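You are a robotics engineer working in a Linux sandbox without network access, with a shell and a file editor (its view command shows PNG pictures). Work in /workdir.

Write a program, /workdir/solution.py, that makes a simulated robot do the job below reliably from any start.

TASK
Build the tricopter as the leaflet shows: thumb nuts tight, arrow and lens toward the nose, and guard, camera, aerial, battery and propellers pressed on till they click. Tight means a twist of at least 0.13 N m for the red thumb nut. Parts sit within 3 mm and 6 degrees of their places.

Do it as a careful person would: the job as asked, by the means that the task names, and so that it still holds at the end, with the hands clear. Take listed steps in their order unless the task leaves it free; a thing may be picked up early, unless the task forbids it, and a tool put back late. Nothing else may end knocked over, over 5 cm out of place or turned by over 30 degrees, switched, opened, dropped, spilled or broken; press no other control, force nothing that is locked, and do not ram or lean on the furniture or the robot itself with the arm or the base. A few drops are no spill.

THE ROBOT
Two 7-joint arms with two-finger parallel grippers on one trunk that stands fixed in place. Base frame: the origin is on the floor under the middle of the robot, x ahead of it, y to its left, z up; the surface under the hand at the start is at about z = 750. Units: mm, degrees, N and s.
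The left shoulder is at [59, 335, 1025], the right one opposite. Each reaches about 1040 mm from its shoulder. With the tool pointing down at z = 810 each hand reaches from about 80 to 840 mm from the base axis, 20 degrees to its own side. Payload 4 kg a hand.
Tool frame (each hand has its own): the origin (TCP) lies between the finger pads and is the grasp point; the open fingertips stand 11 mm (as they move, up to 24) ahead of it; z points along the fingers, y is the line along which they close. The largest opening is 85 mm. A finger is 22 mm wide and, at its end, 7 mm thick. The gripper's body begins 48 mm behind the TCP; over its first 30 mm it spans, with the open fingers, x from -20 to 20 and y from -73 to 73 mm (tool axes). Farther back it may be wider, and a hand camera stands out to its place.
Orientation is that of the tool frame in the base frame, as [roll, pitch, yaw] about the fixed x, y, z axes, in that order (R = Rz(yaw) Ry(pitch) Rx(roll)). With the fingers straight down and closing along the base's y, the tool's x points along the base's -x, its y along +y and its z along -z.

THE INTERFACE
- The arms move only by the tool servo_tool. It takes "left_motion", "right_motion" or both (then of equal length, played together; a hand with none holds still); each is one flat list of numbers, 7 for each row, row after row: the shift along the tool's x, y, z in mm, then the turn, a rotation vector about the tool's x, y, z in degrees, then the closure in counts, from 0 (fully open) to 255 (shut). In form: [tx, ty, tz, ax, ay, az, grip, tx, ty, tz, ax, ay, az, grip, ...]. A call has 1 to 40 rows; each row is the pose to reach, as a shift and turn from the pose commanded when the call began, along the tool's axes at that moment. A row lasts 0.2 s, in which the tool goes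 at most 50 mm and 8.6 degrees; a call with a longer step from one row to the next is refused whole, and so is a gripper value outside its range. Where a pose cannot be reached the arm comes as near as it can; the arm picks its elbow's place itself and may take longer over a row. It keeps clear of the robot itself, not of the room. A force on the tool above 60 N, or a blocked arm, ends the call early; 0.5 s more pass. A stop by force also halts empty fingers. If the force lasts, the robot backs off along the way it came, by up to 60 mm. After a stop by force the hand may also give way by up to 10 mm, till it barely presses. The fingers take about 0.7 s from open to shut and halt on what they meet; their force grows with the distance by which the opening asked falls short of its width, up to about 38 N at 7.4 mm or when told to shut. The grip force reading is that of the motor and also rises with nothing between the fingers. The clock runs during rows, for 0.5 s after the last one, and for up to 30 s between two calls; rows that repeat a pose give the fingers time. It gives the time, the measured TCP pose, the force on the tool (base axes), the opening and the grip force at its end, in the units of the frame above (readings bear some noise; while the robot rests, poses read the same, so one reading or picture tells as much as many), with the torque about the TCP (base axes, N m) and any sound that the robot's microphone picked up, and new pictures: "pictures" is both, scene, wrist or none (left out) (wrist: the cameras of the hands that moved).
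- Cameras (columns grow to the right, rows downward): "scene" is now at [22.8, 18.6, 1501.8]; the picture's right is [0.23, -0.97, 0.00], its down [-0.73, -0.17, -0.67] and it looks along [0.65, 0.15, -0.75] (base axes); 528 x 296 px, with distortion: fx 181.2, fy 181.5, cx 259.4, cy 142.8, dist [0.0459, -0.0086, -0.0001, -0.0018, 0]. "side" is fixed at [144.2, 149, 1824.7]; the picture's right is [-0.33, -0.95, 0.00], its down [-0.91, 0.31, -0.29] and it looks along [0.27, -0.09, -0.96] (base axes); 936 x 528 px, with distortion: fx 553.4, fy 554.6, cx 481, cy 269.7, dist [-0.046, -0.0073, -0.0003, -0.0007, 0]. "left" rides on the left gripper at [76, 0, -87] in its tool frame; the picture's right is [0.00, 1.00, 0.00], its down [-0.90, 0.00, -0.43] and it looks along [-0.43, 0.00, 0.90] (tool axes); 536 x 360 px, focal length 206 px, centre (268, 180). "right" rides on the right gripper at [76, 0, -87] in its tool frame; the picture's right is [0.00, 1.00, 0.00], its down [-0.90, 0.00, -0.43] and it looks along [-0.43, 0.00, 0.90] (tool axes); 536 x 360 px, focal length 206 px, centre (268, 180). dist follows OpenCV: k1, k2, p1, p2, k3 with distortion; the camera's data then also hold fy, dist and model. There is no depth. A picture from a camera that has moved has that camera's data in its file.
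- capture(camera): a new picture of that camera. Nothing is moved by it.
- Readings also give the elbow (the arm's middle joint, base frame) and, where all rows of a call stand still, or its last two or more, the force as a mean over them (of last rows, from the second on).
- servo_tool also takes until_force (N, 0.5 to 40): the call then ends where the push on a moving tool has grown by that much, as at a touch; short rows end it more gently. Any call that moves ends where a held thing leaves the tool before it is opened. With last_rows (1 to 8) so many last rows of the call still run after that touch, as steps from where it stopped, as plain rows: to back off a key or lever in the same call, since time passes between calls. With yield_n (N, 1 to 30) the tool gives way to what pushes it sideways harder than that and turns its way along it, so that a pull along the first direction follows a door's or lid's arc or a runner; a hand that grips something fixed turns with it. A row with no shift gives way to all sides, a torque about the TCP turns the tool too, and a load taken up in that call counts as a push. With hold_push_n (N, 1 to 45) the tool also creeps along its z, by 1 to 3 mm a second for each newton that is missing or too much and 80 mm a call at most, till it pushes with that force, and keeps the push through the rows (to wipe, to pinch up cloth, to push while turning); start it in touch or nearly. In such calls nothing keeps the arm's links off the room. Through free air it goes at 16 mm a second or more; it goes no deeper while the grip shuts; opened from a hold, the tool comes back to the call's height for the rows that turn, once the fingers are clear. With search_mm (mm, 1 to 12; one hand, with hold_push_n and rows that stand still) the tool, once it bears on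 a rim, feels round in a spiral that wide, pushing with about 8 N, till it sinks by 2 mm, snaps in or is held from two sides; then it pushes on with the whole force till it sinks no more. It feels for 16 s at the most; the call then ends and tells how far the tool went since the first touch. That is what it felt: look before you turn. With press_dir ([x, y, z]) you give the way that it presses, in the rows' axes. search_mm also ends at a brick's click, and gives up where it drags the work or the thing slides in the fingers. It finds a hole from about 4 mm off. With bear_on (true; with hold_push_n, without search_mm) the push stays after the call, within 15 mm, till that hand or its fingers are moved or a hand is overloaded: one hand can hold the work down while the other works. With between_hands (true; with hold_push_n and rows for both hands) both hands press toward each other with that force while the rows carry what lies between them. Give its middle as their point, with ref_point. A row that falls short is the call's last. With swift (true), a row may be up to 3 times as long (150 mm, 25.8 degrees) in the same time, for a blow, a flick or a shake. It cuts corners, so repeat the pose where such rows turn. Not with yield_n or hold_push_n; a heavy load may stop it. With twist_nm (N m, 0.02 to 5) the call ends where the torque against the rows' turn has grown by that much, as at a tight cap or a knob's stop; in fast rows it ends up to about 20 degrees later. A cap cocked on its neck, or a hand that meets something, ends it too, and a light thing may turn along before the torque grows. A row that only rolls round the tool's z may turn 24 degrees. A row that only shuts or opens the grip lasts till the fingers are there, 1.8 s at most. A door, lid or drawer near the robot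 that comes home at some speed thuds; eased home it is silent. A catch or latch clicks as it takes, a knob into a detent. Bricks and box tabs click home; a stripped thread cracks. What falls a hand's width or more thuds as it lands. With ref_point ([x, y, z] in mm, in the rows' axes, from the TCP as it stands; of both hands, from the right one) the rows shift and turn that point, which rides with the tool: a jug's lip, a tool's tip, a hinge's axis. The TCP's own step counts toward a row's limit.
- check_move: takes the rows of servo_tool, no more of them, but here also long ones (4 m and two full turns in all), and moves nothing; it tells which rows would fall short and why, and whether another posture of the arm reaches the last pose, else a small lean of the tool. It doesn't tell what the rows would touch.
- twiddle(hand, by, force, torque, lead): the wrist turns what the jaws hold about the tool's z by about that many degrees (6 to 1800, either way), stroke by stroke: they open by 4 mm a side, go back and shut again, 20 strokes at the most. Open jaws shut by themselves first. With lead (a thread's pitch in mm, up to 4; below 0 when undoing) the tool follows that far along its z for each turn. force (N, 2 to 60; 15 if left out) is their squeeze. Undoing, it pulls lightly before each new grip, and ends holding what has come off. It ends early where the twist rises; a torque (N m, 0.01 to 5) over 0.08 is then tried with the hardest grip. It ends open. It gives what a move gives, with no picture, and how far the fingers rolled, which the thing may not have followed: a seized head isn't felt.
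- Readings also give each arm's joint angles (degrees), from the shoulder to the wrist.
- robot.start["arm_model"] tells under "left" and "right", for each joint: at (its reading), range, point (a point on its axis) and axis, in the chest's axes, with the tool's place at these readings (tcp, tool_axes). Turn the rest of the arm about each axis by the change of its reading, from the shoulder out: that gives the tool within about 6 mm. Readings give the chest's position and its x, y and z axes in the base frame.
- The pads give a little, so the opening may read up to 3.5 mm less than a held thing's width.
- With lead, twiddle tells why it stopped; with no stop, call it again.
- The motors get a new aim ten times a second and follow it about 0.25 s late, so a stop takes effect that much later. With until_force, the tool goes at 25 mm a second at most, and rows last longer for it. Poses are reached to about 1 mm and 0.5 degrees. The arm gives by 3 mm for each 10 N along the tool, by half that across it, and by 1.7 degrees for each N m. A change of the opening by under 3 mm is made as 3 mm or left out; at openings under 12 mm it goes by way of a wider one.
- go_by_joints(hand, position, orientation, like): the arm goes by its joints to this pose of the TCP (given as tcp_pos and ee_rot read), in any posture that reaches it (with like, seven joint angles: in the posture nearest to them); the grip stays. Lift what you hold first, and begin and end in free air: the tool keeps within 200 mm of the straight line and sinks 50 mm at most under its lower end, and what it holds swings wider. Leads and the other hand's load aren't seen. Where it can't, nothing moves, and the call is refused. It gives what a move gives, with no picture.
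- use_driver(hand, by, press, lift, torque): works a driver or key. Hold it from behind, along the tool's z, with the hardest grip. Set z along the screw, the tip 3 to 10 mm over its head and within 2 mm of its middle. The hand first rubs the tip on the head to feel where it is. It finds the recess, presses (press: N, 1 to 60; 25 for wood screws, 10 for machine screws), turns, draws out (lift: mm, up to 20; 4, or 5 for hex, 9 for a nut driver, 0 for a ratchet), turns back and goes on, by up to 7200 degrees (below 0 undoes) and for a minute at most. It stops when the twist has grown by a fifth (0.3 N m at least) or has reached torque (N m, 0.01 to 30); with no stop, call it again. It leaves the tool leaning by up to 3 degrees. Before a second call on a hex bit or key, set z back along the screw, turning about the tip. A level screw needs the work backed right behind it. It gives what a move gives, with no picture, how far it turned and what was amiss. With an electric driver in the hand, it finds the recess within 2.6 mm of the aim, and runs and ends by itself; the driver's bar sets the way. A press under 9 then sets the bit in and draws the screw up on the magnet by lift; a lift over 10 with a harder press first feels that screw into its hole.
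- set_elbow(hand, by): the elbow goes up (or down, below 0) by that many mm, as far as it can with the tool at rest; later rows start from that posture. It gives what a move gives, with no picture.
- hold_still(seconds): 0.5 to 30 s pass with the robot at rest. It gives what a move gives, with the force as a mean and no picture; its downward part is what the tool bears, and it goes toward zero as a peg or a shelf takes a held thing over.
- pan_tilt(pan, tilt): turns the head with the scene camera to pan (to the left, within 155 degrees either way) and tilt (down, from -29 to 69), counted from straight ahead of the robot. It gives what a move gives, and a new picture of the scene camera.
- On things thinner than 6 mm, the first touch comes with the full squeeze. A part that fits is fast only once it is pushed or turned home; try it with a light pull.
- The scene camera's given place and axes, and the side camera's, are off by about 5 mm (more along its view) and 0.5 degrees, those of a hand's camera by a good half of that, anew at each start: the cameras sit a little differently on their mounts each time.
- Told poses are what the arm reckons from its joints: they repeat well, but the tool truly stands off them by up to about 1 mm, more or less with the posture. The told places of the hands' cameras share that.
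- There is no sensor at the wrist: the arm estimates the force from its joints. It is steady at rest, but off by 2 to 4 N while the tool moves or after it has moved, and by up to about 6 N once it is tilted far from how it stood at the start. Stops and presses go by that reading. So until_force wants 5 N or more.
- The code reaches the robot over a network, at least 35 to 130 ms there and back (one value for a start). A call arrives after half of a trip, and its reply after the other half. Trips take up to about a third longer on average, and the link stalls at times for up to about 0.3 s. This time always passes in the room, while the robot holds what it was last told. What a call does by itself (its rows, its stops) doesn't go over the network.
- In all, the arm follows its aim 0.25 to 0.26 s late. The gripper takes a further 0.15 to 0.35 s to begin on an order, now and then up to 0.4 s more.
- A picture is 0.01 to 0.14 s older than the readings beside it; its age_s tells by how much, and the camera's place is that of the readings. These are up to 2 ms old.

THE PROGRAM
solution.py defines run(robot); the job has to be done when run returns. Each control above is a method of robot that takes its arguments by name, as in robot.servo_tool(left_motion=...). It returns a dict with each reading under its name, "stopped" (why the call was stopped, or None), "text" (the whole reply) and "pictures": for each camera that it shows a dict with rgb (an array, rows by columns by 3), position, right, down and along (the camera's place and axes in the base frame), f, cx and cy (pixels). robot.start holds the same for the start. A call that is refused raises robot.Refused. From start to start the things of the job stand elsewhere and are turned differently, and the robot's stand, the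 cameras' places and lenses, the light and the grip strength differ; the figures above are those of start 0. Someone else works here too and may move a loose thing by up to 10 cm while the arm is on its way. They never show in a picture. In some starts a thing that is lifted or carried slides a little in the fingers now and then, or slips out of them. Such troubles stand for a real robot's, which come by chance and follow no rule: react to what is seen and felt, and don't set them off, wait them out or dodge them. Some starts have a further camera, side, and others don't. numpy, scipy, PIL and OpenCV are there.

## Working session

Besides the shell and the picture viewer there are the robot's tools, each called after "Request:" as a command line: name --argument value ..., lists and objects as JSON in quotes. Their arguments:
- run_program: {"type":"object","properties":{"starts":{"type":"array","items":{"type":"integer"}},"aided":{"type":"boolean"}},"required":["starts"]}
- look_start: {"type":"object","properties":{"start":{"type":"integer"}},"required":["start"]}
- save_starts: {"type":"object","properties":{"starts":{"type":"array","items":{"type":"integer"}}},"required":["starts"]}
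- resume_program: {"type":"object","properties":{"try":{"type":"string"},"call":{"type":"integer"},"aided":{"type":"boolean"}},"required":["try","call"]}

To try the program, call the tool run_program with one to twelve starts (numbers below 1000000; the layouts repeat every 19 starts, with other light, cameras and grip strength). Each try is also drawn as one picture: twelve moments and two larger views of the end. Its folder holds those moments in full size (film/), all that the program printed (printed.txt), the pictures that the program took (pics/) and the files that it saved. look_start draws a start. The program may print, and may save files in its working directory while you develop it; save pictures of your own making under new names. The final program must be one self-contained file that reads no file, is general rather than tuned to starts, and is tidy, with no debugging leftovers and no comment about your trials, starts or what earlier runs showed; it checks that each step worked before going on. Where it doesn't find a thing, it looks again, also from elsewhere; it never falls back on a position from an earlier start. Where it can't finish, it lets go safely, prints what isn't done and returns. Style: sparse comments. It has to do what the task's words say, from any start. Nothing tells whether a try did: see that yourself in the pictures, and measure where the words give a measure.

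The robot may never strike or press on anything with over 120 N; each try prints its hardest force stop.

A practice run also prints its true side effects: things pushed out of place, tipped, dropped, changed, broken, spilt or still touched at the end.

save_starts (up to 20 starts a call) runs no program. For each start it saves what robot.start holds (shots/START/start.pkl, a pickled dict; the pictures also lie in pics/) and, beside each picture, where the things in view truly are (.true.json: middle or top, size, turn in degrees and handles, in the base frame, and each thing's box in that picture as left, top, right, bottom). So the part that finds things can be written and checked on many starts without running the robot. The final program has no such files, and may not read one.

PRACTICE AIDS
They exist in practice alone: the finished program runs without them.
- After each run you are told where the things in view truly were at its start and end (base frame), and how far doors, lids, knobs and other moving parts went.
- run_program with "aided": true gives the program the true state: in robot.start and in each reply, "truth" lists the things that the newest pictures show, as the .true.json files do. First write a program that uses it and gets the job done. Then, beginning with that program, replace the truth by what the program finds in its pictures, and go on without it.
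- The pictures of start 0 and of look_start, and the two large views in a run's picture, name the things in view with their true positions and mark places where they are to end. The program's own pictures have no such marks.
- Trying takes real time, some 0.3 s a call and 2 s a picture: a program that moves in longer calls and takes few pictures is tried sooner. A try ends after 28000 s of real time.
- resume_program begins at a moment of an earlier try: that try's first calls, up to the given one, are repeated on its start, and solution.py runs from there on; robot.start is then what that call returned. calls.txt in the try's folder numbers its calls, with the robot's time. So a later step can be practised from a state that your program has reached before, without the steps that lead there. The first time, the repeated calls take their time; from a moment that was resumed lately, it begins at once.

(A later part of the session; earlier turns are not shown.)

```bash
cd /workdir && cat src/c_parts.py src/d_vision.py
```

```text
# ---------------------------------------------------------------- the gripper

MOUNT = pose((76.29, 0, -87.14), np.array([[0, -0.90267, -0.43036], [1, 0, 0], [0, -0.43036, 0.90267]]))


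def finger_reach(opening):
    """How far the fingertips stand ahead of the TCP."""
    return np.sqrt(57.5 ** 2 - (opening / 2 - 5.7) ** 2) - 33.2


def gripper(opening):
    return gripper_at(round(opening * 2) / 2)


@functools.cache
def gripper_at(opening):
    s, half, tip = Shape(), opening / 2, finger_reach(opening)
    knuckle, swing = np.array([half + 7.7, tip - 44.5]), np.radians(45 * (1 - opening / 85))
    elbow = np.array([30.6 + 31.8 * np.cos(swing - 0.13), -83 + 31.8 * np.sin(swing - 0.13)])
    heel = knuckle + [18, -6.5]
    back = ((half + 5, tip - 1), (half + 9, tip - 2), (half + 14, tip - 10), (half + 15, tip - 40),
            (half + 5, tip - 40))

    def joint(centre, r, width):
        return [(x, *p) for p in circle(*centre, r, 8) for x in (-width, width)]

    pieces = [lifted(rectangle(-11, 11, half, half + 7.5), tip - 38, tip),
              [(x, *p) for x in (-7.5, 7.5) for p in back],
              joint(knuckle, 6.5, 19.5) + joint((13.2, -77), 7.5, 19.5),
              joint(knuckle, 6.5, 14) + joint(heel, 6.5, 14),
              joint(heel, 6.5, 14) + joint(elbow, 10, 14)]
    s.solids = [np.array(piece, float) * [1, side, 1] for piece in pieces for side in (-1, 1)]
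    s.solids.append(np.r_[lifted(rectangle(-31, 31, -20, 20), -63), lifted(circle(0, 0, 39), -80, -150)])
    return s.done()


def jaw_outline():
    """Edges of the open fingers as the hand's camera sees them, in the tool's frame."""
    s, facing = Shape(0.7), unit([1, 0, -1])
    for a, b, out in (((-11, 42.78, -23), (-11, 42.78, 5), -X - Y),
                      ((-6, 42.6, 10.55), (6, 42.6, 10.55), Z - Y),
                      ((10, 43.5, 8.69), (10, 48, 8.69), X + Z),
                      ((7.5, 55.69, -22.5), (7.5, 55.6, -9.3), Y),
                      ((19.5, 20.68, -59.8), (19.5, 29.92, -49), Z - Y),
                      ((13.5, 70.51, -56.8), (13.5, 72.34, -42), Y),
                      ((14.23, 8.49, -51), (14.23, 12.99, -51), X + Z),
                      ((14.23, 7.49, -51), (11.29, 1.5, -51), X + Z)):
        for mirror in (X + Y + Z, X - Y + Z):
            s.line(a * mirror, b * mirror, facing, facing, out * mirror, 'dark', inset=0)
    return s.done()


# ---------------------------------------------------------------- the parts (z up from their feet, x to the nose)

ARM_HEADINGS = (90, -90, 180)
STUD, MOTOR = 37.0, 105.2
PINS = ((42, 16), (42, -16), (74, 16), (74, -16))
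POST, SOCKET = (-36, -32), (107.7, 0)


def frame_shape():
    s = Shape(2.0)
    s.prism(np.array([(-50, -50), (22, -50), (44, -30), (44, 30), (22, 50), (-50, 50)], float), 0, 3)
    s.prism(rectangle(39, 124, -30, 30), 0, 3)
    for side in (1, -1):
        border = (np.array([(-22, -50), (22, -50), (44, -30), (98, -30)]) * [1, side])[::side]
        for a, b in zip(border, border[1:]):
            s.wall(a, b, 0, 3, 'dark')
        for x0, x1, y0, y1 in ((-64, -24, 51, 64.5), (-64, -51, 22, 51), (100, 137.5, 30.5, 44),
                               (124.5, 137.5, 16, 31)):
            s.prism(rectangle(x0, x1, *sorted((side * y0, side * y1))), 0, 5.5)
        s.face(rectangle(45, 95, *sorted((side * 36, side * 52))), 0, 'light')
    s.wall((-50, 20), (-50, -20), 0, 3, 'dark')
    s.wall((124, -14), (124, 14), 0, 3, 'dark')
    for x, y in PINS:
        s.rod(x, y, 1.8, 3, 25, 'any', ends=())
    for angle in ARM_HEADINGS:
        x, y, _ = turn(Z * angle) @ X
        s.rod(STUD * x, STUD * y, 2.5, 3, 19.5, 'any', ends=())
        s.rod(17 * x, 17 * y, 2.3, 3, 10)
    s.rod(*POST, 3, 3, 10.5, 'brass', ends=(1,))
    s.prism(rectangle(SOCKET[0] - 12.3, SOCKET[0] + 12.3, -13, 13), 3, 9.5, 'navy')
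    s.face(rectangle(-45, 20, -45, 45), 3, 'dark')
    s.face(rectangle(45, 92, -26, 26), 3, 'dark')
    s.skin(np.array([(SOCKET[0] + x, y, 9.5) for x, y in circle(0, 0, 11, 4)]), Z, 'navy')
    return s.done()


def arm_shape():
    s = Shape()
    s.prism(rectangle(10.8, 53, -8, 8), 3, 11.1)
    s.prism(rectangle(52, MOTOR, -8, 8), 0, 11.1)
    for a, b, z in (((10.8, 8), (10.8, -8), 3), ((10.8, -8), (53, -8), 3), ((53, 8), (10.8, 8), 3),
                    ((53, -8), (90, -8), 0), ((90, 8), (53, 8), 0)):
        s.wall(a, b, z, 11.1, 'navy')
    s.rod(MOTOR, 0, 14.5, 0, 11.1, 'navy')
    s.rod(MOTOR, 0, 10, 11, 15)
    s.rod(MOTOR, 0, 11.5, 15, 26, 'dark', ends=(1,))
    s.rod(MOTOR, 0, 10.7, 26, 27.8, 'dark', ends=(1,))
    s.ring(MOTOR, 0, 4.6, 28.3, 'light')
    s.rod(MOTOR, 0, 1.8, 27.8, 37)
    holes = [square(x, 0, 5.5) for x in (17, STUD)]
    for hole in holes:
        s.mark(hole, 11.1, 'dark')
    s.prism(rectangle(59, 80.3, -5.75, 5.75), 11, 14.4, 'red')
    s.face(rectangle(11, 58, -7, 7), 11.1, 'navy', holes)
    s.face(rectangle(60, 79, -5, 5), 14.4, 'red')
    s.skin(lifted(circle(MOTOR, 0, 8), 27.8), Z, 'dark')
    return s.done()


def plate_shape():
    s = Shape()
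    s.prism(rectangle(-24.2, 30.1, -17.6, 17.6), 0, 12, 'any', crease=True)
    s.mark(rectangle(-21, 26.9, -14.4, 14.4), 12, 'any')
    for angle in ARM_HEADINGS:
        tab, root = Shape(), 24.2 if angle == 180 else 17.6
        outline = rectangle(root, 46.3, -9, 9)
        tab.prism(outline, 0, 3.9)
        for a, b in zip(outline, outline[1:]):
            tab.wall(a, b, 0, 3.9, 'any', crease=True)
        tab.mark(square(STUD, 0, 5.6), 3.9, 'dark')
        tab.face(rectangle(root, 33, -8, 8), 3.9, 'any')
        s.add(tab, flat(0, 0, 0, angle))
    return s.done()


def washer_shape(ink, radius, z0, z1, bore):
    s = Shape(1.1)
    s.rod(0, 0, radius, z0, z1, ink, crease=True)
    s.ring(0, 0, bore, z1, 'dark')
    s.skin(lifted(circle(0, 0, (radius + bore) / 2), z1), Z, ink)
    s.sleeve(radius, np.linspace(z0, z1, 4)[1:3], ink)
    return s


def nut_shape():
    s = washer_shape('red', 11.25, 4, 15, 2.6)
    s.rod(0, 0, 7, 0, 4)
    return s.done()


def sleeve_shape():
    return washer_shape('yellow', 6, 0, 11.8, 2).done()


def board_shape():
    s = Shape()
    s.prism(square(0, 0, 42), 0, 1.9, 'green')
    holes = [square(x, y, 4.3) for x in (-16, 16) for y in (-16, 16)]
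    arrow = np.array([(-1, -2.25), (7.9, -2.25), (7.9, -6.9), (18.3, 0), (7.9, 6.9), (7.9, 2.25), (-1, 2.25)])
    chip = square(-10, 0, 10)
    for hole in holes:
        s.mark(hole, 1.9, 'dark')
    for y in (15.5, -21):
        s.prism(rectangle(-7.9, 7.9, y, y + 5.5), 1.9, 8, 'light')
    s.mark(chip, 2.7, 'dark')
    s.mark(arrow, 1.9, 'light')
    s.face(rectangle(-20, 20, -14, 14), 1.9, 'green', [arrow, chip])
    s.face(arrow, 1.9, 'light')
    s.skin(lifted(circle(-10, 0, 3, 6), 2.7), Z, 'dark')
    return s.done()


def guard_shape():
    s = Shape()
    s.prism(square(0, 0, 45.1), 10.5, 18, 'orange', crease=True)
    s.solids.append(np.r_[lifted(square(0, 0, 45.1), 18), lifted(square(0, 0, 14), 20)])
    for x, y in square(0, 0, 32):
        s.rod(x, y, 4.8, 0, 10.5, 'orange', ends=(-1,))
    s.face(square(0, 0, 42), 20, 'orange')
    return s.done()


def battery_shape():
    s = Shape()
    corner = np.array([(23.85, 12), (22.15, 13.7)])
    s.prism(np.r_[corner, corner[::-1] * [-1, 1], -corner, corner[::-1] * [1, -1]], 0, 19, 'any', crease=True)
    for end in (1, -1):
        s.wall((-12 * end, -13.7 * end), (12 * end, -13.7 * end), 0, 19, 'blue')
        s.line((12 * end, -13.7, 19), (12 * end, 13.7, 19), Z, Z, X * end, 'blue')
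        for side in (1, -1):
            s.line((12 * end, 13.7 * side, 0), (12 * end, 13.7 * side, 19), Y * side, Y * side, X * end, 'blue')
        s.skin(np.array([(18 * end, y, 19) for y in range(-9, 10, 3)]), Z, 'any')
        s.skin(np.array([(x, 13.7 * end, z) for x in (-8, 0, 8) for z in (6, 13)]), Y * end, 'blue')
        s.skin(np.array([(x, y * end, 19) for x, y in ((10, 11), (7, 11), (4, 11), (10.5, 8))]), Z, 'blue')
    return s.done()


def camera_shape():
    s, barrel = Shape(1.5), Shape(0.8)
    s.prism(rectangle(-8.6, 8.6, -9.1, 9.1), 0, 20.3, 'any', crease=True)
    s.face(square(0, 0, 12), 20.3, 'any')
    for normal in (-X, Y, -Y):
        s.skin(np.array([9 * normal + a * np.cross(normal, Z) + z * Z for a in (-4, 4) for z in (7, 14)]), normal, 'dark')
    barrel.rod(0, 0, 6.15, 8.6, 18.6, 'any', ends=(1,))
    barrel.sleeve(6.15, (11, 13.5, 16), 'dark')
    s.add(barrel, pose((0, 0, 13.1), turn(Y * 90)))
    return s.done()


def aerial_shape():
    s = Shape(1.2)
    s.rod(0, 0, 6.55, 0, 8.6, 'brass')
    s.rod(0, 0, 6.6, 8.6, 34.7, 'light', ends=(1,))
    s.rod(0, 0, 3.9, 34.7, 37, 'light', ends=(1,))
    s.sleeve(6.55, (2, 4.3, 6.6), 'brass')
    s.sleeve(6.6, (14, 22, 30), 'light')
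    return s.done()


def propeller_shape():
    s, blade = Shape(), Shape()
    s.rod(0, 0, 6.4, 0, 12.5, 'lime')
    s.rod(0, 0, 4, 12.5, 14)
    angles = np.radians(np.arange(-150, 151, 15.0))
    x, y = 23.8 + np.where(np.cos(angles) > 0, 21.4, 20.4) * np.cos(angles), 6.5 * np.sin(angles)
    border, normal = np.c_[x, y, 6.75 + 0.35 * y], unit([0, -0.35, 1])
    for a, b in zip(border, border[1:]):
        blade.line(a, b, normal, normal, unit(np.cross(b - a, normal)), 'lime', inset=0)
    blade.solids.append(np.r_[border - 0.4 * Z, border + 0.1 * Z])
    blade.skin(np.array([(x, y, 6.85 + 0.35 * y) for x in range(14, 39, 6) for y in (-2, 2)]), normal, 'lime')
    for angle in (0, 180):
        s.add(blade, flat(0, 0, 0, angle))
    s.skin(lifted(circle(0, 0, 2.5, 4), 14), Z, 'lime')
    return s.done()


def leaflet_shape():
    s, card = Shape(6.0), Shape(6.0)
    card.mark(rectangle(0, 300, -211, 211), 0, 'any')
    card.solids = [lifted(rectangle(up, up + 20, -213, 213), -4, 0) for up in range(0, 300, 20)]
    s.add(card, pose((0, 0, 2), turn(Y * -62)))
    return s.done()


def block_shape():
    s = Shape()
    s.rod(0, 0, 15, 0, 10)
    return s.done()


UPRIGHT, ON_END, ON_SIDE, OVER = np.eye(3), turn(Y * 90), turn(X * 90), turn(Y * 180)

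# A way to grip a part: the width, the face (x0, x1, z0, z1) and the best x on it, in a frame whose y is the squeeze.
Hold = collections.namedtuple('Hold', 'width face aim frame', defaults=(0, np.eye(4)))


class Kind:
    """A sort of part. spot: the ink, place and size of the patch that it is found by; period: the turn after
    which it looks the same (0 if round); rests: the ways it lies, each with the height that it lies at."""

    def __init__(self, name, shape, count, spot, period, holds=(), rests=((UPRIGHT, 0),)):
        self.name, self.shape, self.count, self.period, self.holds = name, shape, count, period, holds
        self.ink, self.anchor, self.blur = INKS.index(spot[0]), np.array(spot[1], float), spot[2]
        self.turns = np.array([flat(0, 0, 0, yaw) for yaw in range(0, 360, period or 15)])
        self.rests = []
        for rotation, height in rests:
            x, y, _ = rotation @ self.anchor
            self.rests.append(pose((-x, -y, height - (shape.corners @ rotation[2]).min()), rotation))


FRAME = Kind('frame', frame_shape(), 1, ('navy', (*SOCKET, 9), 9), 360)
ARM = Kind('motor arm', arm_shape(), 3, ('red', (69.6, 0, 14), 5), 360, [Hold(16, (42, 88, 0, 11), 63)])
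PLATE = Kind('clamp plate', plate_shape(), 1, ('any', (0, 0, 6), 14), 360,
             [Hold(35.2, (-24, 30, 4, 12)), Hold(54.3, (-17, 17, 4, 12), 0, flat(2.95, 0, 0, 90))])
NUT = Kind('thumb nut', nut_shape(), 3, ('red', (0, 0, 12), 6), 0, [Hold(22.5, (0, 0, 4, 15))])
SLEEVE = Kind('sleeve', sleeve_shape(), 4, ('yellow', (0, 0, 8), 3.5), 0, [Hold(12, (0, 0, 0, 12))])
BOARD = Kind('board', board_shape(), 1, ('green', (0, 0, 2), 11), 360, [Hold(42, (-8, 8, 0, 8))],
             ((UPRIGHT, 10), (UPRIGHT, 0)))
GUARD = Kind('guard', guard_shape(), 1, ('orange', (0, 0, 17), 12), 90, [Hold(45.1, (-22, 22, 10.5, 18))])
AERIAL = Kind('aerial', aerial_shape(), 1, ('brass', (0, 0, 4.3), 3), 0, [Hold(13.2, (0, 0, 10, 34))],
              ((ON_END, 0), (UPRIGHT, 0)))
CAMERA = Kind('camera', camera_shape(), 1, ('dark', (2, 0, 13), 6), 360, [Hold(18.2, (-8, 8, 0, 20))])
BATTERY = Kind('battery', battery_shape(), 1, ('blue', (0, 0, 15), 8), 180, [Hold(27.4, (-22, 22, 0, 19))])
PROPELLER = Kind('propeller', propeller_shape(), 3, ('lime', (0, 0, 8), 14), 180, [Hold(12.8, (0, 0, 0, 12.5))])
KINDS = (ARM, GUARD, BOARD, PROPELLER, BATTERY, NUT, SLEEVE, AERIAL, PLATE, CAMERA)
LEAFLET, BLOCK = leaflet_shape(), block_shape()

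# A part's place on the frame; entry: how far above it the part first meets its pins; click: whether it is pressed on.
Seat = collections.namedtuple('Seat', 'name kind T entry click', defaults=(False,))
SIDES = dict(zip(('left', 'right', 'tail'), ARM_HEADINGS))
STEPS = ([Seat(f'{side} motor arm', ARM, flat(0, 0, 0, yaw), 18) for side, yaw in SIDES.items()],
         [Seat('clamp plate', PLATE, flat(0, 0, 11.1), 10)],
         [Seat(f'{side} thumb nut', NUT, flat(0, 0, 15, yaw) @ flat(STUD, 0, 0), 6) for side, yaw in SIDES.items()],
         [Seat(f'sleeve {k}', SLEEVE, flat(x, y, 3), 23.5) for k, (x, y) in enumerate(PINS, 1)],
         [Seat('board', BOARD, flat(58, 0, 14.8), 11.5)],
         [Seat('guard', GUARD, flat(58, 0, 16.7), 9.5, True)],
         [Seat('aerial', AERIAL, flat(*POST, 3), 8, True)],
         [Seat('camera', CAMERA, flat(*SOCKET, 3), 6.5, True)],
         [Seat('battery', BATTERY, flat(2.95, 0, 14), 9, True)],
         [Seat(f'{side} propeller', PROPELLER, flat(0, 0, 28, yaw) @ flat(MOTOR, 0, 0), 9, True)
          for side, yaw in SIDES.items()])


# ---------------------------------------------------------------- seeing

def likeness(rgb, ink):
    """How well colours (1 is the table's grey) match an ink, from 0 to 1."""
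    name = INKS[ink]
    top, low = rgb.max(-1), rgb.min(-1)
    if name in HUES:
        r, g, b = np.moveaxis(rgb, -1, 0)
        hue = np.degrees(np.arctan2(np.sqrt(3) * (g - b), 2 * r - g - b))
        centre, width = HUES[name]
        return ramp(abs(wrap(hue - centre)), 1.7 * width, 0.8 * width) * ramp((top - low) / (top + 0.08), 0.1, 0.28)
    if name == 'dark':
        return ramp(top, 0.85, 0.55)
    pale = ramp((top - low) / (top + 0.08), 0.35, 0.2)
    return pale * {'light': ramp(low, 0.7, 1.2), 'table': ramp(low, 0.25, 0.5), 'any': 1}[name]


class View:
    """A picture, its camera's pose, and the things known to stand in the way of sight."""

    def __init__(self, rgb, camera, lens, blockers=(), table=TABLE):
        self.camera, self.lens, self.blockers, self.table = camera, lens, list(blockers), table
        self.rgb = np.float32(rgb)
        lower = self.rgb[:self.rgb.shape[0] * 2 // 3:3, ::3].reshape(-1, 3)
        pale = lower[(np.ptp(lower, axis=1) < 0.25 * lower.max(1)) & (lower.min(1) > 50) & (lower.max(1) < 245)]
        if len(pale) > 200:
            self.rgb /= np.float32(np.median(pale / pale.mean(1)[:, None], axis=0) * np.median(pale.mean(1)))
        else:
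            self.rgb /= 128
        self.size = np.array(rgb.shape[1::-1])
        self.cache = {}

    @property
    def eye(self):
        return self.camera[:3, 3]

    def project(self, points):
        p = (points - self.eye) @ self.camera[:3, :3]
        return p[..., :2] / np.maximum(p[..., 2:], 1.0) * self.lens[0] + self.lens[1:]

    def on_level(self, pixels, z):
        pixels = np.asarray(pixels, float)
        ray = np.concatenate([(pixels - self.lens[1:]) / self.lens[0], np.ones_like(pixels[..., :1])], -1)
        ray = ray @ self.camera[:3, :3].T
        return self.eye + ray * (z - self.eye[2]) / np.minimum(ray[..., 2:], -1e-3)

    def sample(self, pixels):
        return cv2.remap(self.rgb, np.float32(pixels), None, cv2.INTER_CUBIC, borderMode=cv2.BORDER_REPLICATE)

    def sees(self, points, others=(), border=3):
        pixels = self.project(points)
        seen = ((pixels > border) & (pixels < self.size - 1 - border)).all(1)
        for shape, T, margin in self.blockers + list(others):
            if seen.any():
                seen[seen] = ~shape.hides(T, points[seen], self.eye, margin)
        return seen

    def mask(self, others=()):
        """1 where nothing known is in the way."""
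        mask = np.ones(self.rgb.shape[:2], np.uint8)
        for shape, T, _ in self.blockers + list(others):
            for solid in shape.solids:
                pixels = np.clip(self.project(apply(T, solid)), -4000, 4000)
                cv2.fillConvexPoly(mask, cv2.convexHull(np.int32(np.rint(pixels))), 0)
        return cv2.erode(mask, np.ones((5, 5)))

    def ink_map(self, ink):
        if ink not in self.cache:
            self.cache[ink] = np.float32(likeness(cv2.GaussianBlur(self.rgb, (0, 0), 0.6), ink))
        return self.cache[ink]

    def edge_maps(self):
        if 'edges' not in self.cache:
            smooth = np.sqrt(np.maximum(cv2.GaussianBlur(self.rgb, (0, 0), 0.7), 0) + 0.05)
            gx, gy = (cv2.Sobel(smooth, cv2.CV_32F, *d, scale=1 / 8) for d in ((1, 0), (0, 1)))
            maps = []
            for a in np.arange(8) * np.pi / 8:
                across, along = (norm(gx * np.cos(b) + gy * np.sin(b)) for b in (a, a + np.pi / 2))
                strength = np.float32(ramp(across - along, 0.008, 0.05))
                maps.append(cv2.GaussianBlur(cv2.dilate(strength, np.ones((2, 2))), (2 * 2 + 1,) * 2, 0.9))
            self.cache['edges'] = np.array(maps)
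        return self.cache['edges']


def outline_in(view, shape, T, others=(), most=1000):
    """The shape's edge points that the view shows: points, pixels, outward normals and inks."""
    e, R = shape.edges, T[:3, :3]
    points = apply(T, e[:, :3])
    along, face1, face2, out = (e[:, k:k + 3] @ R.T for k in (3, 6, 9, 12))
    sight = unit(view.eye - points)
    side = unit(np.cross(along, sight)) * e[:, 16:17]
    points, out = points + side, out + side
    front1, front2 = (face1 * sight).sum(1) > 0, (face2 * sight).sum(1) > 0
    marked = (face1 == face2).all(1)
    crease = front1 & front2 & ~marked
    keep = np.where(e[:, 16] != 0, abs((along * sight).sum(1)) < 0.97,
                    (front1 != front2) | (marked & ((face1 * sight).sum(1) > 0.3)) | (crease & (e[:, 17] > 0)))
    keep[keep] = np.arange(keep.sum()) % (1 + keep.sum() // most) == 0
    keep[keep] = view.sees(points[keep], [*others, (shape, T, -0.25)])
    points, along, out = points[keep], along[keep], out[keep]
    pixels = view.project(points)
    normal = unit(view.project(points + 0.1 * along) - pixels)[:, ::-1] * [1, -1]
    normal *= np.where(((view.project(points + 0.1 * out) - pixels) * normal).sum(1) < 0, -1, 1)[:, None]
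    inks = np.where(crease[keep], INKS.index('any'), e[keep, 15]).astype(int)
    return points, pixels, normal, inks


def find_edges(view, pixels, normal, inks, reach):
    """For each point, the offset along its normal to the best fitting edge in the picture, and that edge's merit."""
    steps = np.arange(-np.ceil(reach) - 2, np.ceil(reach) + 2.1, 0.5)
    line = pixels[:, None] + normal[:, None] * steps[:, None]
    aside = (normal[:, ::-1] * [0.6, -0.6])[:, None]
    profile = np.maximum((view.sample(line - aside) + view.sample(line + aside)) / 2, 0)
    slope = norm(profile[:, 2:] - profile[:, :-2])
    before, here, after = slope[:, 1:-3], slope[:, 2:-2], slope[:, 3:-1]
    inner, outer = profile[:, :-6], profile[:, 6:]
    level = (inner.mean(-1) + outer.mean(-1)) / 2 + 0.15
    merit = ramp(here / level, 0.05, 0.3) * (0.7 + 0.3 * ramp(here / level, 0.3, 1.2))
    for ink in np.unique(inks):
        rows = inks == ink
        if INKS[ink] in HUES:
            glare = 0.5 * ramp(inner[rows].min(-1), 1.2, 1.5) * (inner[rows].mean(-1) > outer[rows].mean(-1))
            merit[rows] *= ((0.1 + 0.9 * np.maximum(likeness(inner[rows], ink), glare))
                            * (1 - 0.7 * likeness(outer[rows], ink)))
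        elif INKS[ink] != 'any':
            rise = (outer[rows].mean(-1) - inner[rows].mean(-1)) / level[rows]
            merit[rows] *= ramp(rise if INKS[ink] == 'dark' else -rise, 0.0, 0.25)
    merit *= (here >= before) & (here > after)
    offset = steps[3:-3] + 0.25 * np.clip((before - after) / np.minimum(before - 2 * here + after, -1e-6), -1, 1)
    best = (merit * np.exp(-0.5 * (offset / reach) ** 2)).argmax(1)
    rows = np.arange(len(pixels))
    return offset[rows, best], merit[rows, best]


def paint_in(view, shape, T, others=()):
    points = apply(T, shape.paint[:, :3])
    keep = ((shape.paint[:, 3:6] @ T[:3, :3].T) * unit(view.eye - points)).sum(1) > 0.2
    keep[keep] = view.sees(points[keep], [*others, (shape, T, -0.25)])
    return points[keep], shape.paint[keep, 6].astype(int)


class Fit:
    def __init__(self, T, edges=0.0, colour=0.0, count=0, spread=None):
        self.T, self.edges, self.colour, self.count = T, edges, colour, count
        self.spread = np.full(6, 99.0) if spread is None else spread
        self.score = edges * (0.4 + 0.6 * colour) * min(1.0, count / 20)


def edge_terms(view, shape, T, others, reach):
    """The shape's edge points in the view, the pixels each moves by per mm, its offset from an edge, and the merit."""
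    points, pixels, normal, inks = outline_in(view, shape, T, others)
    if not len(points):
        return points, points, np.zeros(0), np.zeros(0)
    gain = np.stack([((view.project(points + 0.01 * a) - pixels) * normal).sum(1) / 0.01 for a in (X, Y, Z)], 1)
    return points, gain, *find_edges(view, pixels, normal, inks, reach)


def levers(points, gain, pivot):
    return np.c_[gain, np.radians(np.cross(points - pivot, gain))]


def drift_of(T, prior):
    return np.r_[T[:3, 3] - prior[:3, 3], turn_of(T[:3, :3] @ prior[:3, :3].T)]


def nudged(T, step):
    return pose(T[:3, 3] + step[:3], turn(step[3:]) @ T[:3, :3])


def toward(T, fit):
    """T moved toward a fit, by as much as that is to be trusted."""
    return nudged(T, drift_of(fit.T, T) * 0.85 * ramp(fit.edges * min(1.0, fit.count / 40), 0.3, 0.8))


def robust_step(terms, slack, drift, reach):
    """The step that best closes the offsets, its spread, and the share of the points that then lie on an edge."""
    J, offset, merit = map(np.concatenate, zip(*terms))
    stiffness, step = np.diag(1 / np.asarray(slack, float) ** 2), np.zeros(len(slack))
    for width in (reach, reach / 2, reach / 3, reach / 3):
        weight = merit / (1 + ((offset - J @ step) / width) ** 2) ** 2
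        firmness = J.T @ (J * weight[:, None]) + stiffness
        step = np.linalg.solve(firmness, J.T @ (weight * offset) - stiffness @ drift)
    hits = ramp(merit, 0.05, 0.4) * ramp(abs(offset - J @ step), 1.3, 0.6)
    return step, np.sqrt(np.diag(np.linalg.inv(firmness))), hits


def refine(shape, T, views, slack, others=(), reaches=(4, 3, 2, 1.5, 1.5), prior=None):
    """Move the shape till its edges lie on the pictures' edges. slack: the play in shift (mm) and turn (degrees)."""
    prior = T if prior is None else prior
    for reach in reaches:
        terms = [edge_terms(view, shape, T, others, reach) for view in views]
        terms = [(levers(points, gain, T[:3, 3]), offset, merit) for points, gain, offset, merit in terms]
        step, spread, hits = robust_step(terms, slack, drift_of(T, prior), reach)
        if not len(hits):
            return Fit(T)
        T = nudged(T, step)
    colours = []
    for view in views:
        points, inks = paint_in(view, shape, T, others)
        colours += [lookup(view.ink_map(ink), view.project(points[inks == ink])).mean() for ink in np.unique(inks)]
    return Fit(T, hits.mean(), np.mean(colours or [1.0]), len(hits), spread)
```

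```bash
cd /workdir && cat src/e_search.py src/f_hand.py
```

```text
# ---------------------------------------------------------------- finding

LYING = (6, 6, 0.6, 0.3, 0.3, 10)


def grid(xs, ys):
    return np.stack([*np.meshgrid(xs, ys, indexing='ij'), np.zeros((len(xs), len(ys)))], -1)


def blurred(image, sigma):
    return cv2.GaussianBlur(image, (0, 0), sigma)


def lookup(image, pixels, *layer):
    u, v = np.rint(np.moveaxis(pixels, -1, 0)).astype(int)
    return image[(*layer, np.clip(v, 0, image.shape[-2] - 1), np.clip(u, 0, image.shape[-1] - 1))]


def agreement(view, shape, T, shifts, others=()):
    """How well the picture shows the shape at T, for each of the shifts."""
    points, _, normal, _ = outline_in(view, shape, T, others, 150)
    if len(points) < 10:
        return np.zeros(len(shifts))
    layer = np.rint(np.arctan2(normal[:, 1], normal[:, 0]) * 8 / np.pi).astype(int) % 8
    edges = lookup(view.edge_maps(), view.project(points + shifts[:, None]), layer).mean(1)
    points, inks = paint_in(view, shape, T, others)
    colours = [lookup(view.ink_map(ink), view.project(points[inks == ink] + shifts[:, None])).mean(1)
               for ink in np.unique(inks)]
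    return (edges + 0.1) * (0.2 + np.mean(colours or [0.5], axis=0))


def scan(view, shape, poses, span, others=(), keep=4):
    """The few best places near the given poses, to start a fit from."""
    step = max(1.0, norm(view.eye - poses[0][:3, 3]) / view.lens[0] * 1.2)
    steps = np.arange(-np.ceil(span / step), np.ceil(span / step) + 1) * step
    shifts, found = grid(steps, steps).reshape(-1, 3), []
    for T in poses:
        scores = agreement(view, shape, T, shifts, others)
        found.append((scores.max(), shifted(T, shifts[scores.argmax()])))
    chosen = []
    found.sort(key=lambda item: -item[0])
    for score, T in found:
        if (len(chosen) < keep and score > max(0.15, 0.7 * found[0][0])
                and all(norm(turn_of(inv(T) @ U)) > 35 or abs(T[2, 3] - U[2, 3]) > 5 for U in chosen)):
            chosen.append(T)
    return chosen


def calibrate(views):
    """The camera's true place on the hand, from views (in the tool's frame) of the open fingers."""
    outline, steps = jaw_outline(), np.arange(-12, 12.1, 1.0)
    shifts = np.array(list(itertools.product(steps, steps[6:-6], steps)))
    scores = sum(agreement(view, outline, np.eye(4), shifts) for view in views)
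    fits = []
    for _ in range(4):
        start = shifts[scores.argmax()]
        scores[norm(shifts - start) < 3] = 0
        fits.append(refine(outline, pose(start), views, (5, 5, 5, 0.4, 0.4, 0.4), reaches=(7, 5, 3, 2, 1.5, 1.5),
                           prior=np.eye(4)))
    return max(fits, key=lambda fit: fit.score)


def calibrate_finely(shots, mount, frame):
    """The camera's place on the hand and the frame's on the table, from shots that show the frame and the fingers."""
    outline, level = jaw_outline(), flat(*frame[:2, 3], TABLE, yaw_of(frame))
    views = [View(rgb, tool @ mount, lens, [(gripper(85), tool, 2.0)]) for rgb, lens, tool in shots]
    bare = [View(rgb, mount, lens) for rgb, lens, _ in shots]
    for reach in (5, 4, 3, 2, 1.5, 1.5):
        terms = []
        for view, plain, (_, _, tool) in zip(views, bare, shots):
            view.camera, plain.camera = tool @ mount, mount
            points, gain, offset, merit = edge_terms(view, FRAME.shape, frame, (), reach)
            own = -levers(apply(inv(tool), points), gain @ tool[:3, :3], mount[:3, 3])
            terms.append((np.c_[own, levers(points, gain, frame[:3, 3])], offset, merit))
            points, gain, offset, merit = edge_terms(plain, outline, np.eye(4), (), reach)
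            own = -levers(points, gain, mount[:3, 3])
            terms.append((np.c_[own, 0 * own], offset, 0.15 * merit))
        step, _, hits = robust_step(terms, (5, 5, 5, 0.5, 0.5, 0.5, 5, 5, 0.15, 0.1, 0.1, 3),
                                    np.r_[drift_of(mount, MOUNT), drift_of(frame, level)], reach)
        mount, frame = nudged(mount, step[:6]), nudged(frame, step[6:])
    LOG('fine', drift_of(mount, MOUNT), 'frame', drift_of(frame, np.eye(4)))  #DEV
    for view in views:  #DEV
        LOG('  ', round(refine(FRAME.shape, frame, [view], (.01,) * 6, reaches=(1.5,)).score, 2), drift_of(refine(FRAME.shape, frame, [view], (2, 2, 2, .1, .1, 2)).T, frame))  #DEV
    return mount, frame


def spots(view, kind, centre, radius, others):
    """Places where the kind's ink gathers, each with how clear it is."""
    steps = np.arange(-radius - 20, radius + 20, 2.0)
    points = grid(steps, steps) + [*centre[:2], view.table + kind.anchor[2]]
    pixels = np.float32(view.project(points))
    ink = view.ink_map(kind.ink)
    if INKS[kind.ink] == 'any':
        ink = ink * view.edge_maps().max(0)
    elif INKS[kind.ink] == 'dark':
        ink = -0.7 * np.log(view.rgb.max(-1) + 0.1)
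    ink, free, ground = (cv2.remap(np.float32(image), pixels, None, cv2.INTER_LINEAR)
                         for image in (ink, view.mask(others), view.ink_map(INKS.index('table'))))
    near, wide = (blurred(ink * free, kind.blur * k) / (blurred(free, kind.blur * k) + 0.1) for k in (0.5, 1.5))
    response = (near - wide) * free * ramp(blurred(ground, 15), 0.1, 0.4)
    peaks = response == cv2.dilate(response, np.ones((2 * int(kind.blur) + 1,) * 2))
    peaks &= (response > 0.07) & (norm(points[..., :2] - centre[:2]) < radius)
    return list(zip(points[peaks], response[peaks] * ramp(norm(points[peaks] - view.eye), 700, 250)))


def fits_at(view, kind, spot, others):
    """Fits of a part of this kind, lying in any way at about that spot."""
    poses, fits = [], []
    for rest in kind.rests:
        period = kind.period if rest[2, 2] ** 2 > 0.9 else 360
        step = np.clip(300 / kind.shape.radius, 3, 15)
        yaws = np.arange(-21, 22, step) if kind is FRAME else np.arange(0, period or 1, step)
        level = view.on_level(view.project(spot), view.table + apply(rest, kind.anchor)[2])
        poses += [flat(*level[:2], view.table, yaw) @ rest for yaw in yaws]
    for T in scan(view, kind.shape, poses, 3 + kind.blur, others):
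        fits.append(refine(kind.shape, T, [view], LYING, others))
        fits[-1].score *= ramp(seen_share(view, kind.shape, fits[-1].T, others), 0.1, 0.8)
    return fits


def alike(kind, A, B, shift=6.0, angle=20.0):
    """Whether two poses put a part of this kind in the same place."""
    if norm(apply(A, kind.shape.centre) - apply(B, kind.shape.centre)) > shift:
        return False
    gap = inv(A) @ B
    return lean_of(gap) < angle and (not kind.period or abs(wrap(yaw_of(gap), kind.period)) < angle)


def overlaps(shape, T, others):
    points = apply(T, shape.centre + 0.6 * (np.r_[shape.corners, [shape.centre]] - shape.centre))
    return any((other.distance(U, points) < 0).mean() > 0.15 or norm(apply(U, other.centre) - points[-1]) < 11
               for other, U, _ in others if norm(apply(U, other.centre) - points[-1]) < other.radius + shape.radius)


def find(kind, views, count, others, centre, radius):
    """The best supported places of so many parts of a kind."""
    leads = [(clear, spot, view) for view in views for spot, clear in spots(view, kind, centre, radius, others)]
    tried, fits, distinct, chosen = [], [], [], []
    for _, spot, view in sorted(leads, key=lambda lead: -lead[0]):
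        if len(tried) < 4 * count + len(views) + 2 and sum(norm(spot - other) < 15 for other in tried) < 2:
            tried.append(spot)
            fits += fits_at(view, kind, spot, others)
    for fit in sorted(fits, key=lambda fit: -fit.score):
        if (len(distinct) < 2 * count + 4 and fit.score > 0.25 and not overlaps(kind.shape, fit.T, others)
                and not any(alike(kind, fit.T, other.T) for other in distinct)):
            distinct.append(fit)
    for fit in sorted((cross_check(fit, kind, views, others) for fit in distinct), key=lambda fit: -fit.score):
        taken = [(kind.shape, other.T, 0) for other in chosen]
        if len(chosen) < count and not overlaps(kind.shape, fit.T, taken):
            chosen.append(fit)
    return chosen


def seen_share(view, shape, T, others=()):
    return view.sees(apply(T, shape.edges[::7, :3]), others).mean()


def cross_check(fit, kind, views, others):
    """The fit again, over all views that have a good sight of the place."""
    views = [view for view in views if seen_share(view, kind.shape, fit.T, others) > 0.9
             and norm(view.eye - fit.T[:3, 3]) < 420]
    if len(views) < 2:
        fit.score *= 0.85
        return fit
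    joint = refine(kind.shape, fit.T, views, LYING, others)
    singles = [refine(kind.shape, joint.T, [view], (2, 2, 0.6, 0.3, 0.3, 2), others, (3, 2, 1.5)) for view in views]
    joint.score = np.mean([single.score for single in singles])
    return joint


def find_leaflet(views, frame):
    """The leaflet stands beyond the nose: first its foot line is found, then its two sides."""

    def best(bases, shifts):
        scores = [sum(agreement(view, LEAFLET, T, shifts @ T[:3, :3].T) for view in views) for T in bases]
        i, k = np.unravel_index(np.argmax(scores), np.shape(scores))
        return bases[i] @ pose(shifts[k])

    T = best([frame @ flat(260, 0, 0, yaw) for yaw in range(-16, 17)],
             grid(np.arange(-90, 90, 2.0), np.arange(-120, 121, 40.0)).reshape(-1, 3))
    for span in (200, 40):
        T = best([T @ flat(0, 0, 0, yaw) for yaw in (-0.7, 0, 0.7)],
                 grid(np.arange(-4, 5, 2.0), np.arange(-span, span + 1, 2.0)).reshape(-1, 3))
    return refine(LEAFLET, T, views, (5, 5, 0.5, 0.1, 2, 1))


# ---------------------------------------------------------------- moving

DOWN = np.diag([-1.0, 1.0, -1.0])


class Trouble(Exception):
    """A step did not go as it should."""


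class Lost(Trouble):
    """A part is not where it was last seen."""


def pointing(yaw, tilt=0.0):
    """Fingers down; at yaw 0 the camera is on the robot's side, and a tilt above 0 lowers it."""
    return turn(Z * yaw) @ turn(-Y * tilt) @ DOWN


def lean_and_yaw(T):
    axis = np.cross(-Z, T[:3, 2])
    lean = unit(axis) * np.degrees(np.arctan2(norm(axis), -T[2, 2]))
    return lean, heading((turn(-lean) @ T[:3, :3] @ DOWN)[:, 0])


def glide(start, goal, step, winding=None):
    """Poses from start to goal that ease in and out; winding is the rough turn about the vertical."""
    (lean0, yaw0), (lean1, yaw1) = lean_and_yaw(start), lean_and_yaw(goal)
    spin, shift = wrap(yaw1 - yaw0), goal[:3, 3] - start[:3, 3]
    if winding is not None:
        spin += 360 * round((winding - spin) / 360)
    rows = max(1, int(np.ceil(max(norm(shift) / step, (abs(spin) + norm(lean1 - lean0)) / 8))))
    speeds = np.r_[0.5, np.ones(rows - 1), 0.5]
    return [pose(start[:3, 3] + s * shift, turn(lean0 + s * (lean1 - lean0)) @ pointing(yaw0 + s * spin))
            for s in np.cumsum(speeds) / rows]


class Hand:
    def __init__(self, robot, name):
        self.robot, self.name, self.side = robot, name, 1 if name == 'left' else -1
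        start = robot.start
        chest = pose(start['chest position'], np.array(start['chest axes']).T)
        self.shoulder = apply(chest, start['arm_model'][name]['point'][1])
        self.mount, self.frame, self.grip = MOUNT, None, 0
        self.parking = pose((420, 400 * self.side, 950), pointing(60 * self.side))
        self.read(start)

    def read(self, reply):
        self.reply, self.stopped = reply, reply['stopped']
        rotation = Rotation.from_euler('xyz', reply[self.name + '_ee_rot'], degrees=True)
        self.T = pose(reply[self.name + '_tcp_pos'], rotation.as_matrix())
        self.force = np.array(reply[self.name + '_wrist_force'])
        self.opening, self.joints = reply[self.name + '_opening'], reply[self.name + '_joint angles']

    def posture(self, T):
        """With the elbow up: the arm's stretch, and the wrist's bend and roll, for one pose or many."""
        ahead = T[..., :3, 2]
        span = T[..., :3, 3] - 309.5 * ahead - self.shoulder
        stretch, out = norm(span), unit(span)
        along = np.minimum((stretch ** 2 + 420.7 ** 2 - 314.5 ** 2) / (2 * stretch), 420.7)[..., None]
        forearm = unit(span - out * along - unit(Z - out * out[..., 2:]) * np.sqrt(420.7 ** 2 - along ** 2))
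        hinge = np.cross(ahead, forearm)
        roll = np.arctan2((hinge * T[..., :3, 0]).sum(-1), (hinge * T[..., :3, 1]).sum(-1))
        bend = np.arctan2(norm(hinge), (forearm * ahead).sum(-1))
        return stretch, np.degrees(bend), self.side * np.degrees(roll)

    def strain(self, T):
        """0 for an easy pose, more for an awkward one, and infinite for one out of reach."""
        stretch, bend, roll = self.posture(T)
        strain = (2 * ramp(stretch, 670, 726) ** 2 + ramp(stretch, 380, 300) + 2 * ramp(bend, 35, 18)
                  + 2 * ramp(bend, 100, 112) + 1.5 * ramp(abs(roll), 130, 170) + abs(roll) / 900)
        return np.where((300 < stretch) & (stretch < 726) & (18 < bend) & (bend < 112) & (abs(roll) < 170),
                        strain, np.inf)

    def winding(self, goal):
        azimuths = [heading(T[:3, 3] - self.shoulder) for T in (self.T, goal)]
        return self.side * (self.joints[6] / 0.85 - self.posture(goal)[2]) + azimuths[1] - azimuths[0]

    def play(self, poses, look=False, **options):
        while poses:
            back, rows = inv(self.T), []
            for T in poses[:40]:
                rotation = turn_of(back @ T)
                if norm(rotation) > 170:
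                    break
                rows.append([*(back @ T)[:3, 3], *rotation, self.grip])
            poses = poses[len(rows):]
            if look and not poses:
                options['pictures'] = 'wrist'
            self.read(self.robot.servo_tool(**{self.name + '_motion': np.ravel(rows).tolist()}, **options))
            if self.stopped or (poses and not self.is_at(poses[0], 60, 10)):
                return False
        return True

    def is_at(self, T, shift=3.0, angle=2.0):
        gap = inv(self.T) @ T
        return norm(gap[:3, 3]) < shift and norm(turn_of(gap)) < angle

    def go(self, goal, step=10.0, rest=1, look=False, **options):
        """A short, straight move."""
        return self.play(glide(self.T, goal, step) + [goal] * rest, look, **options)

    def rise(self, height, step=10.0, **options):
        return self.go(shifted(self.T, Z * height), step, **options)

    def aim_fingers(self, opening):
        self.grip = float(np.clip(255 * (1 - opening / 85), 0, 255))

    def set_fingers(self, opening, look=False):
        self.aim_fingers(opening)
        self.play([self.T], look)

    def picture(self):
        """The hand camera's picture and lens, taken at rest."""
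        if self.name not in (self.reply.get('pictures') or {}):
            self.play([self.T], look=True)
        picture = self.reply['pictures'][self.name]
        u, _, v = np.linalg.svd(np.c_[picture['right'], picture['down'], picture['along']])
        self.T = pose(picture['position'], u @ v) @ inv(MOUNT)
        return picture['rgb'], np.array([picture['f'], picture['cx'] - 0.5, picture['cy'] - 0.5])

    def view(self, origin=None):
        """What the hand's camera sees, in the base's frame or, given the identity, in the tool's."""
        rgb, lens = self.picture()
        tool = self.T if origin is None else origin
        return View(rgb, tool @ self.mount, lens, [(gripper(self.opening), tool, 1.5)])
```

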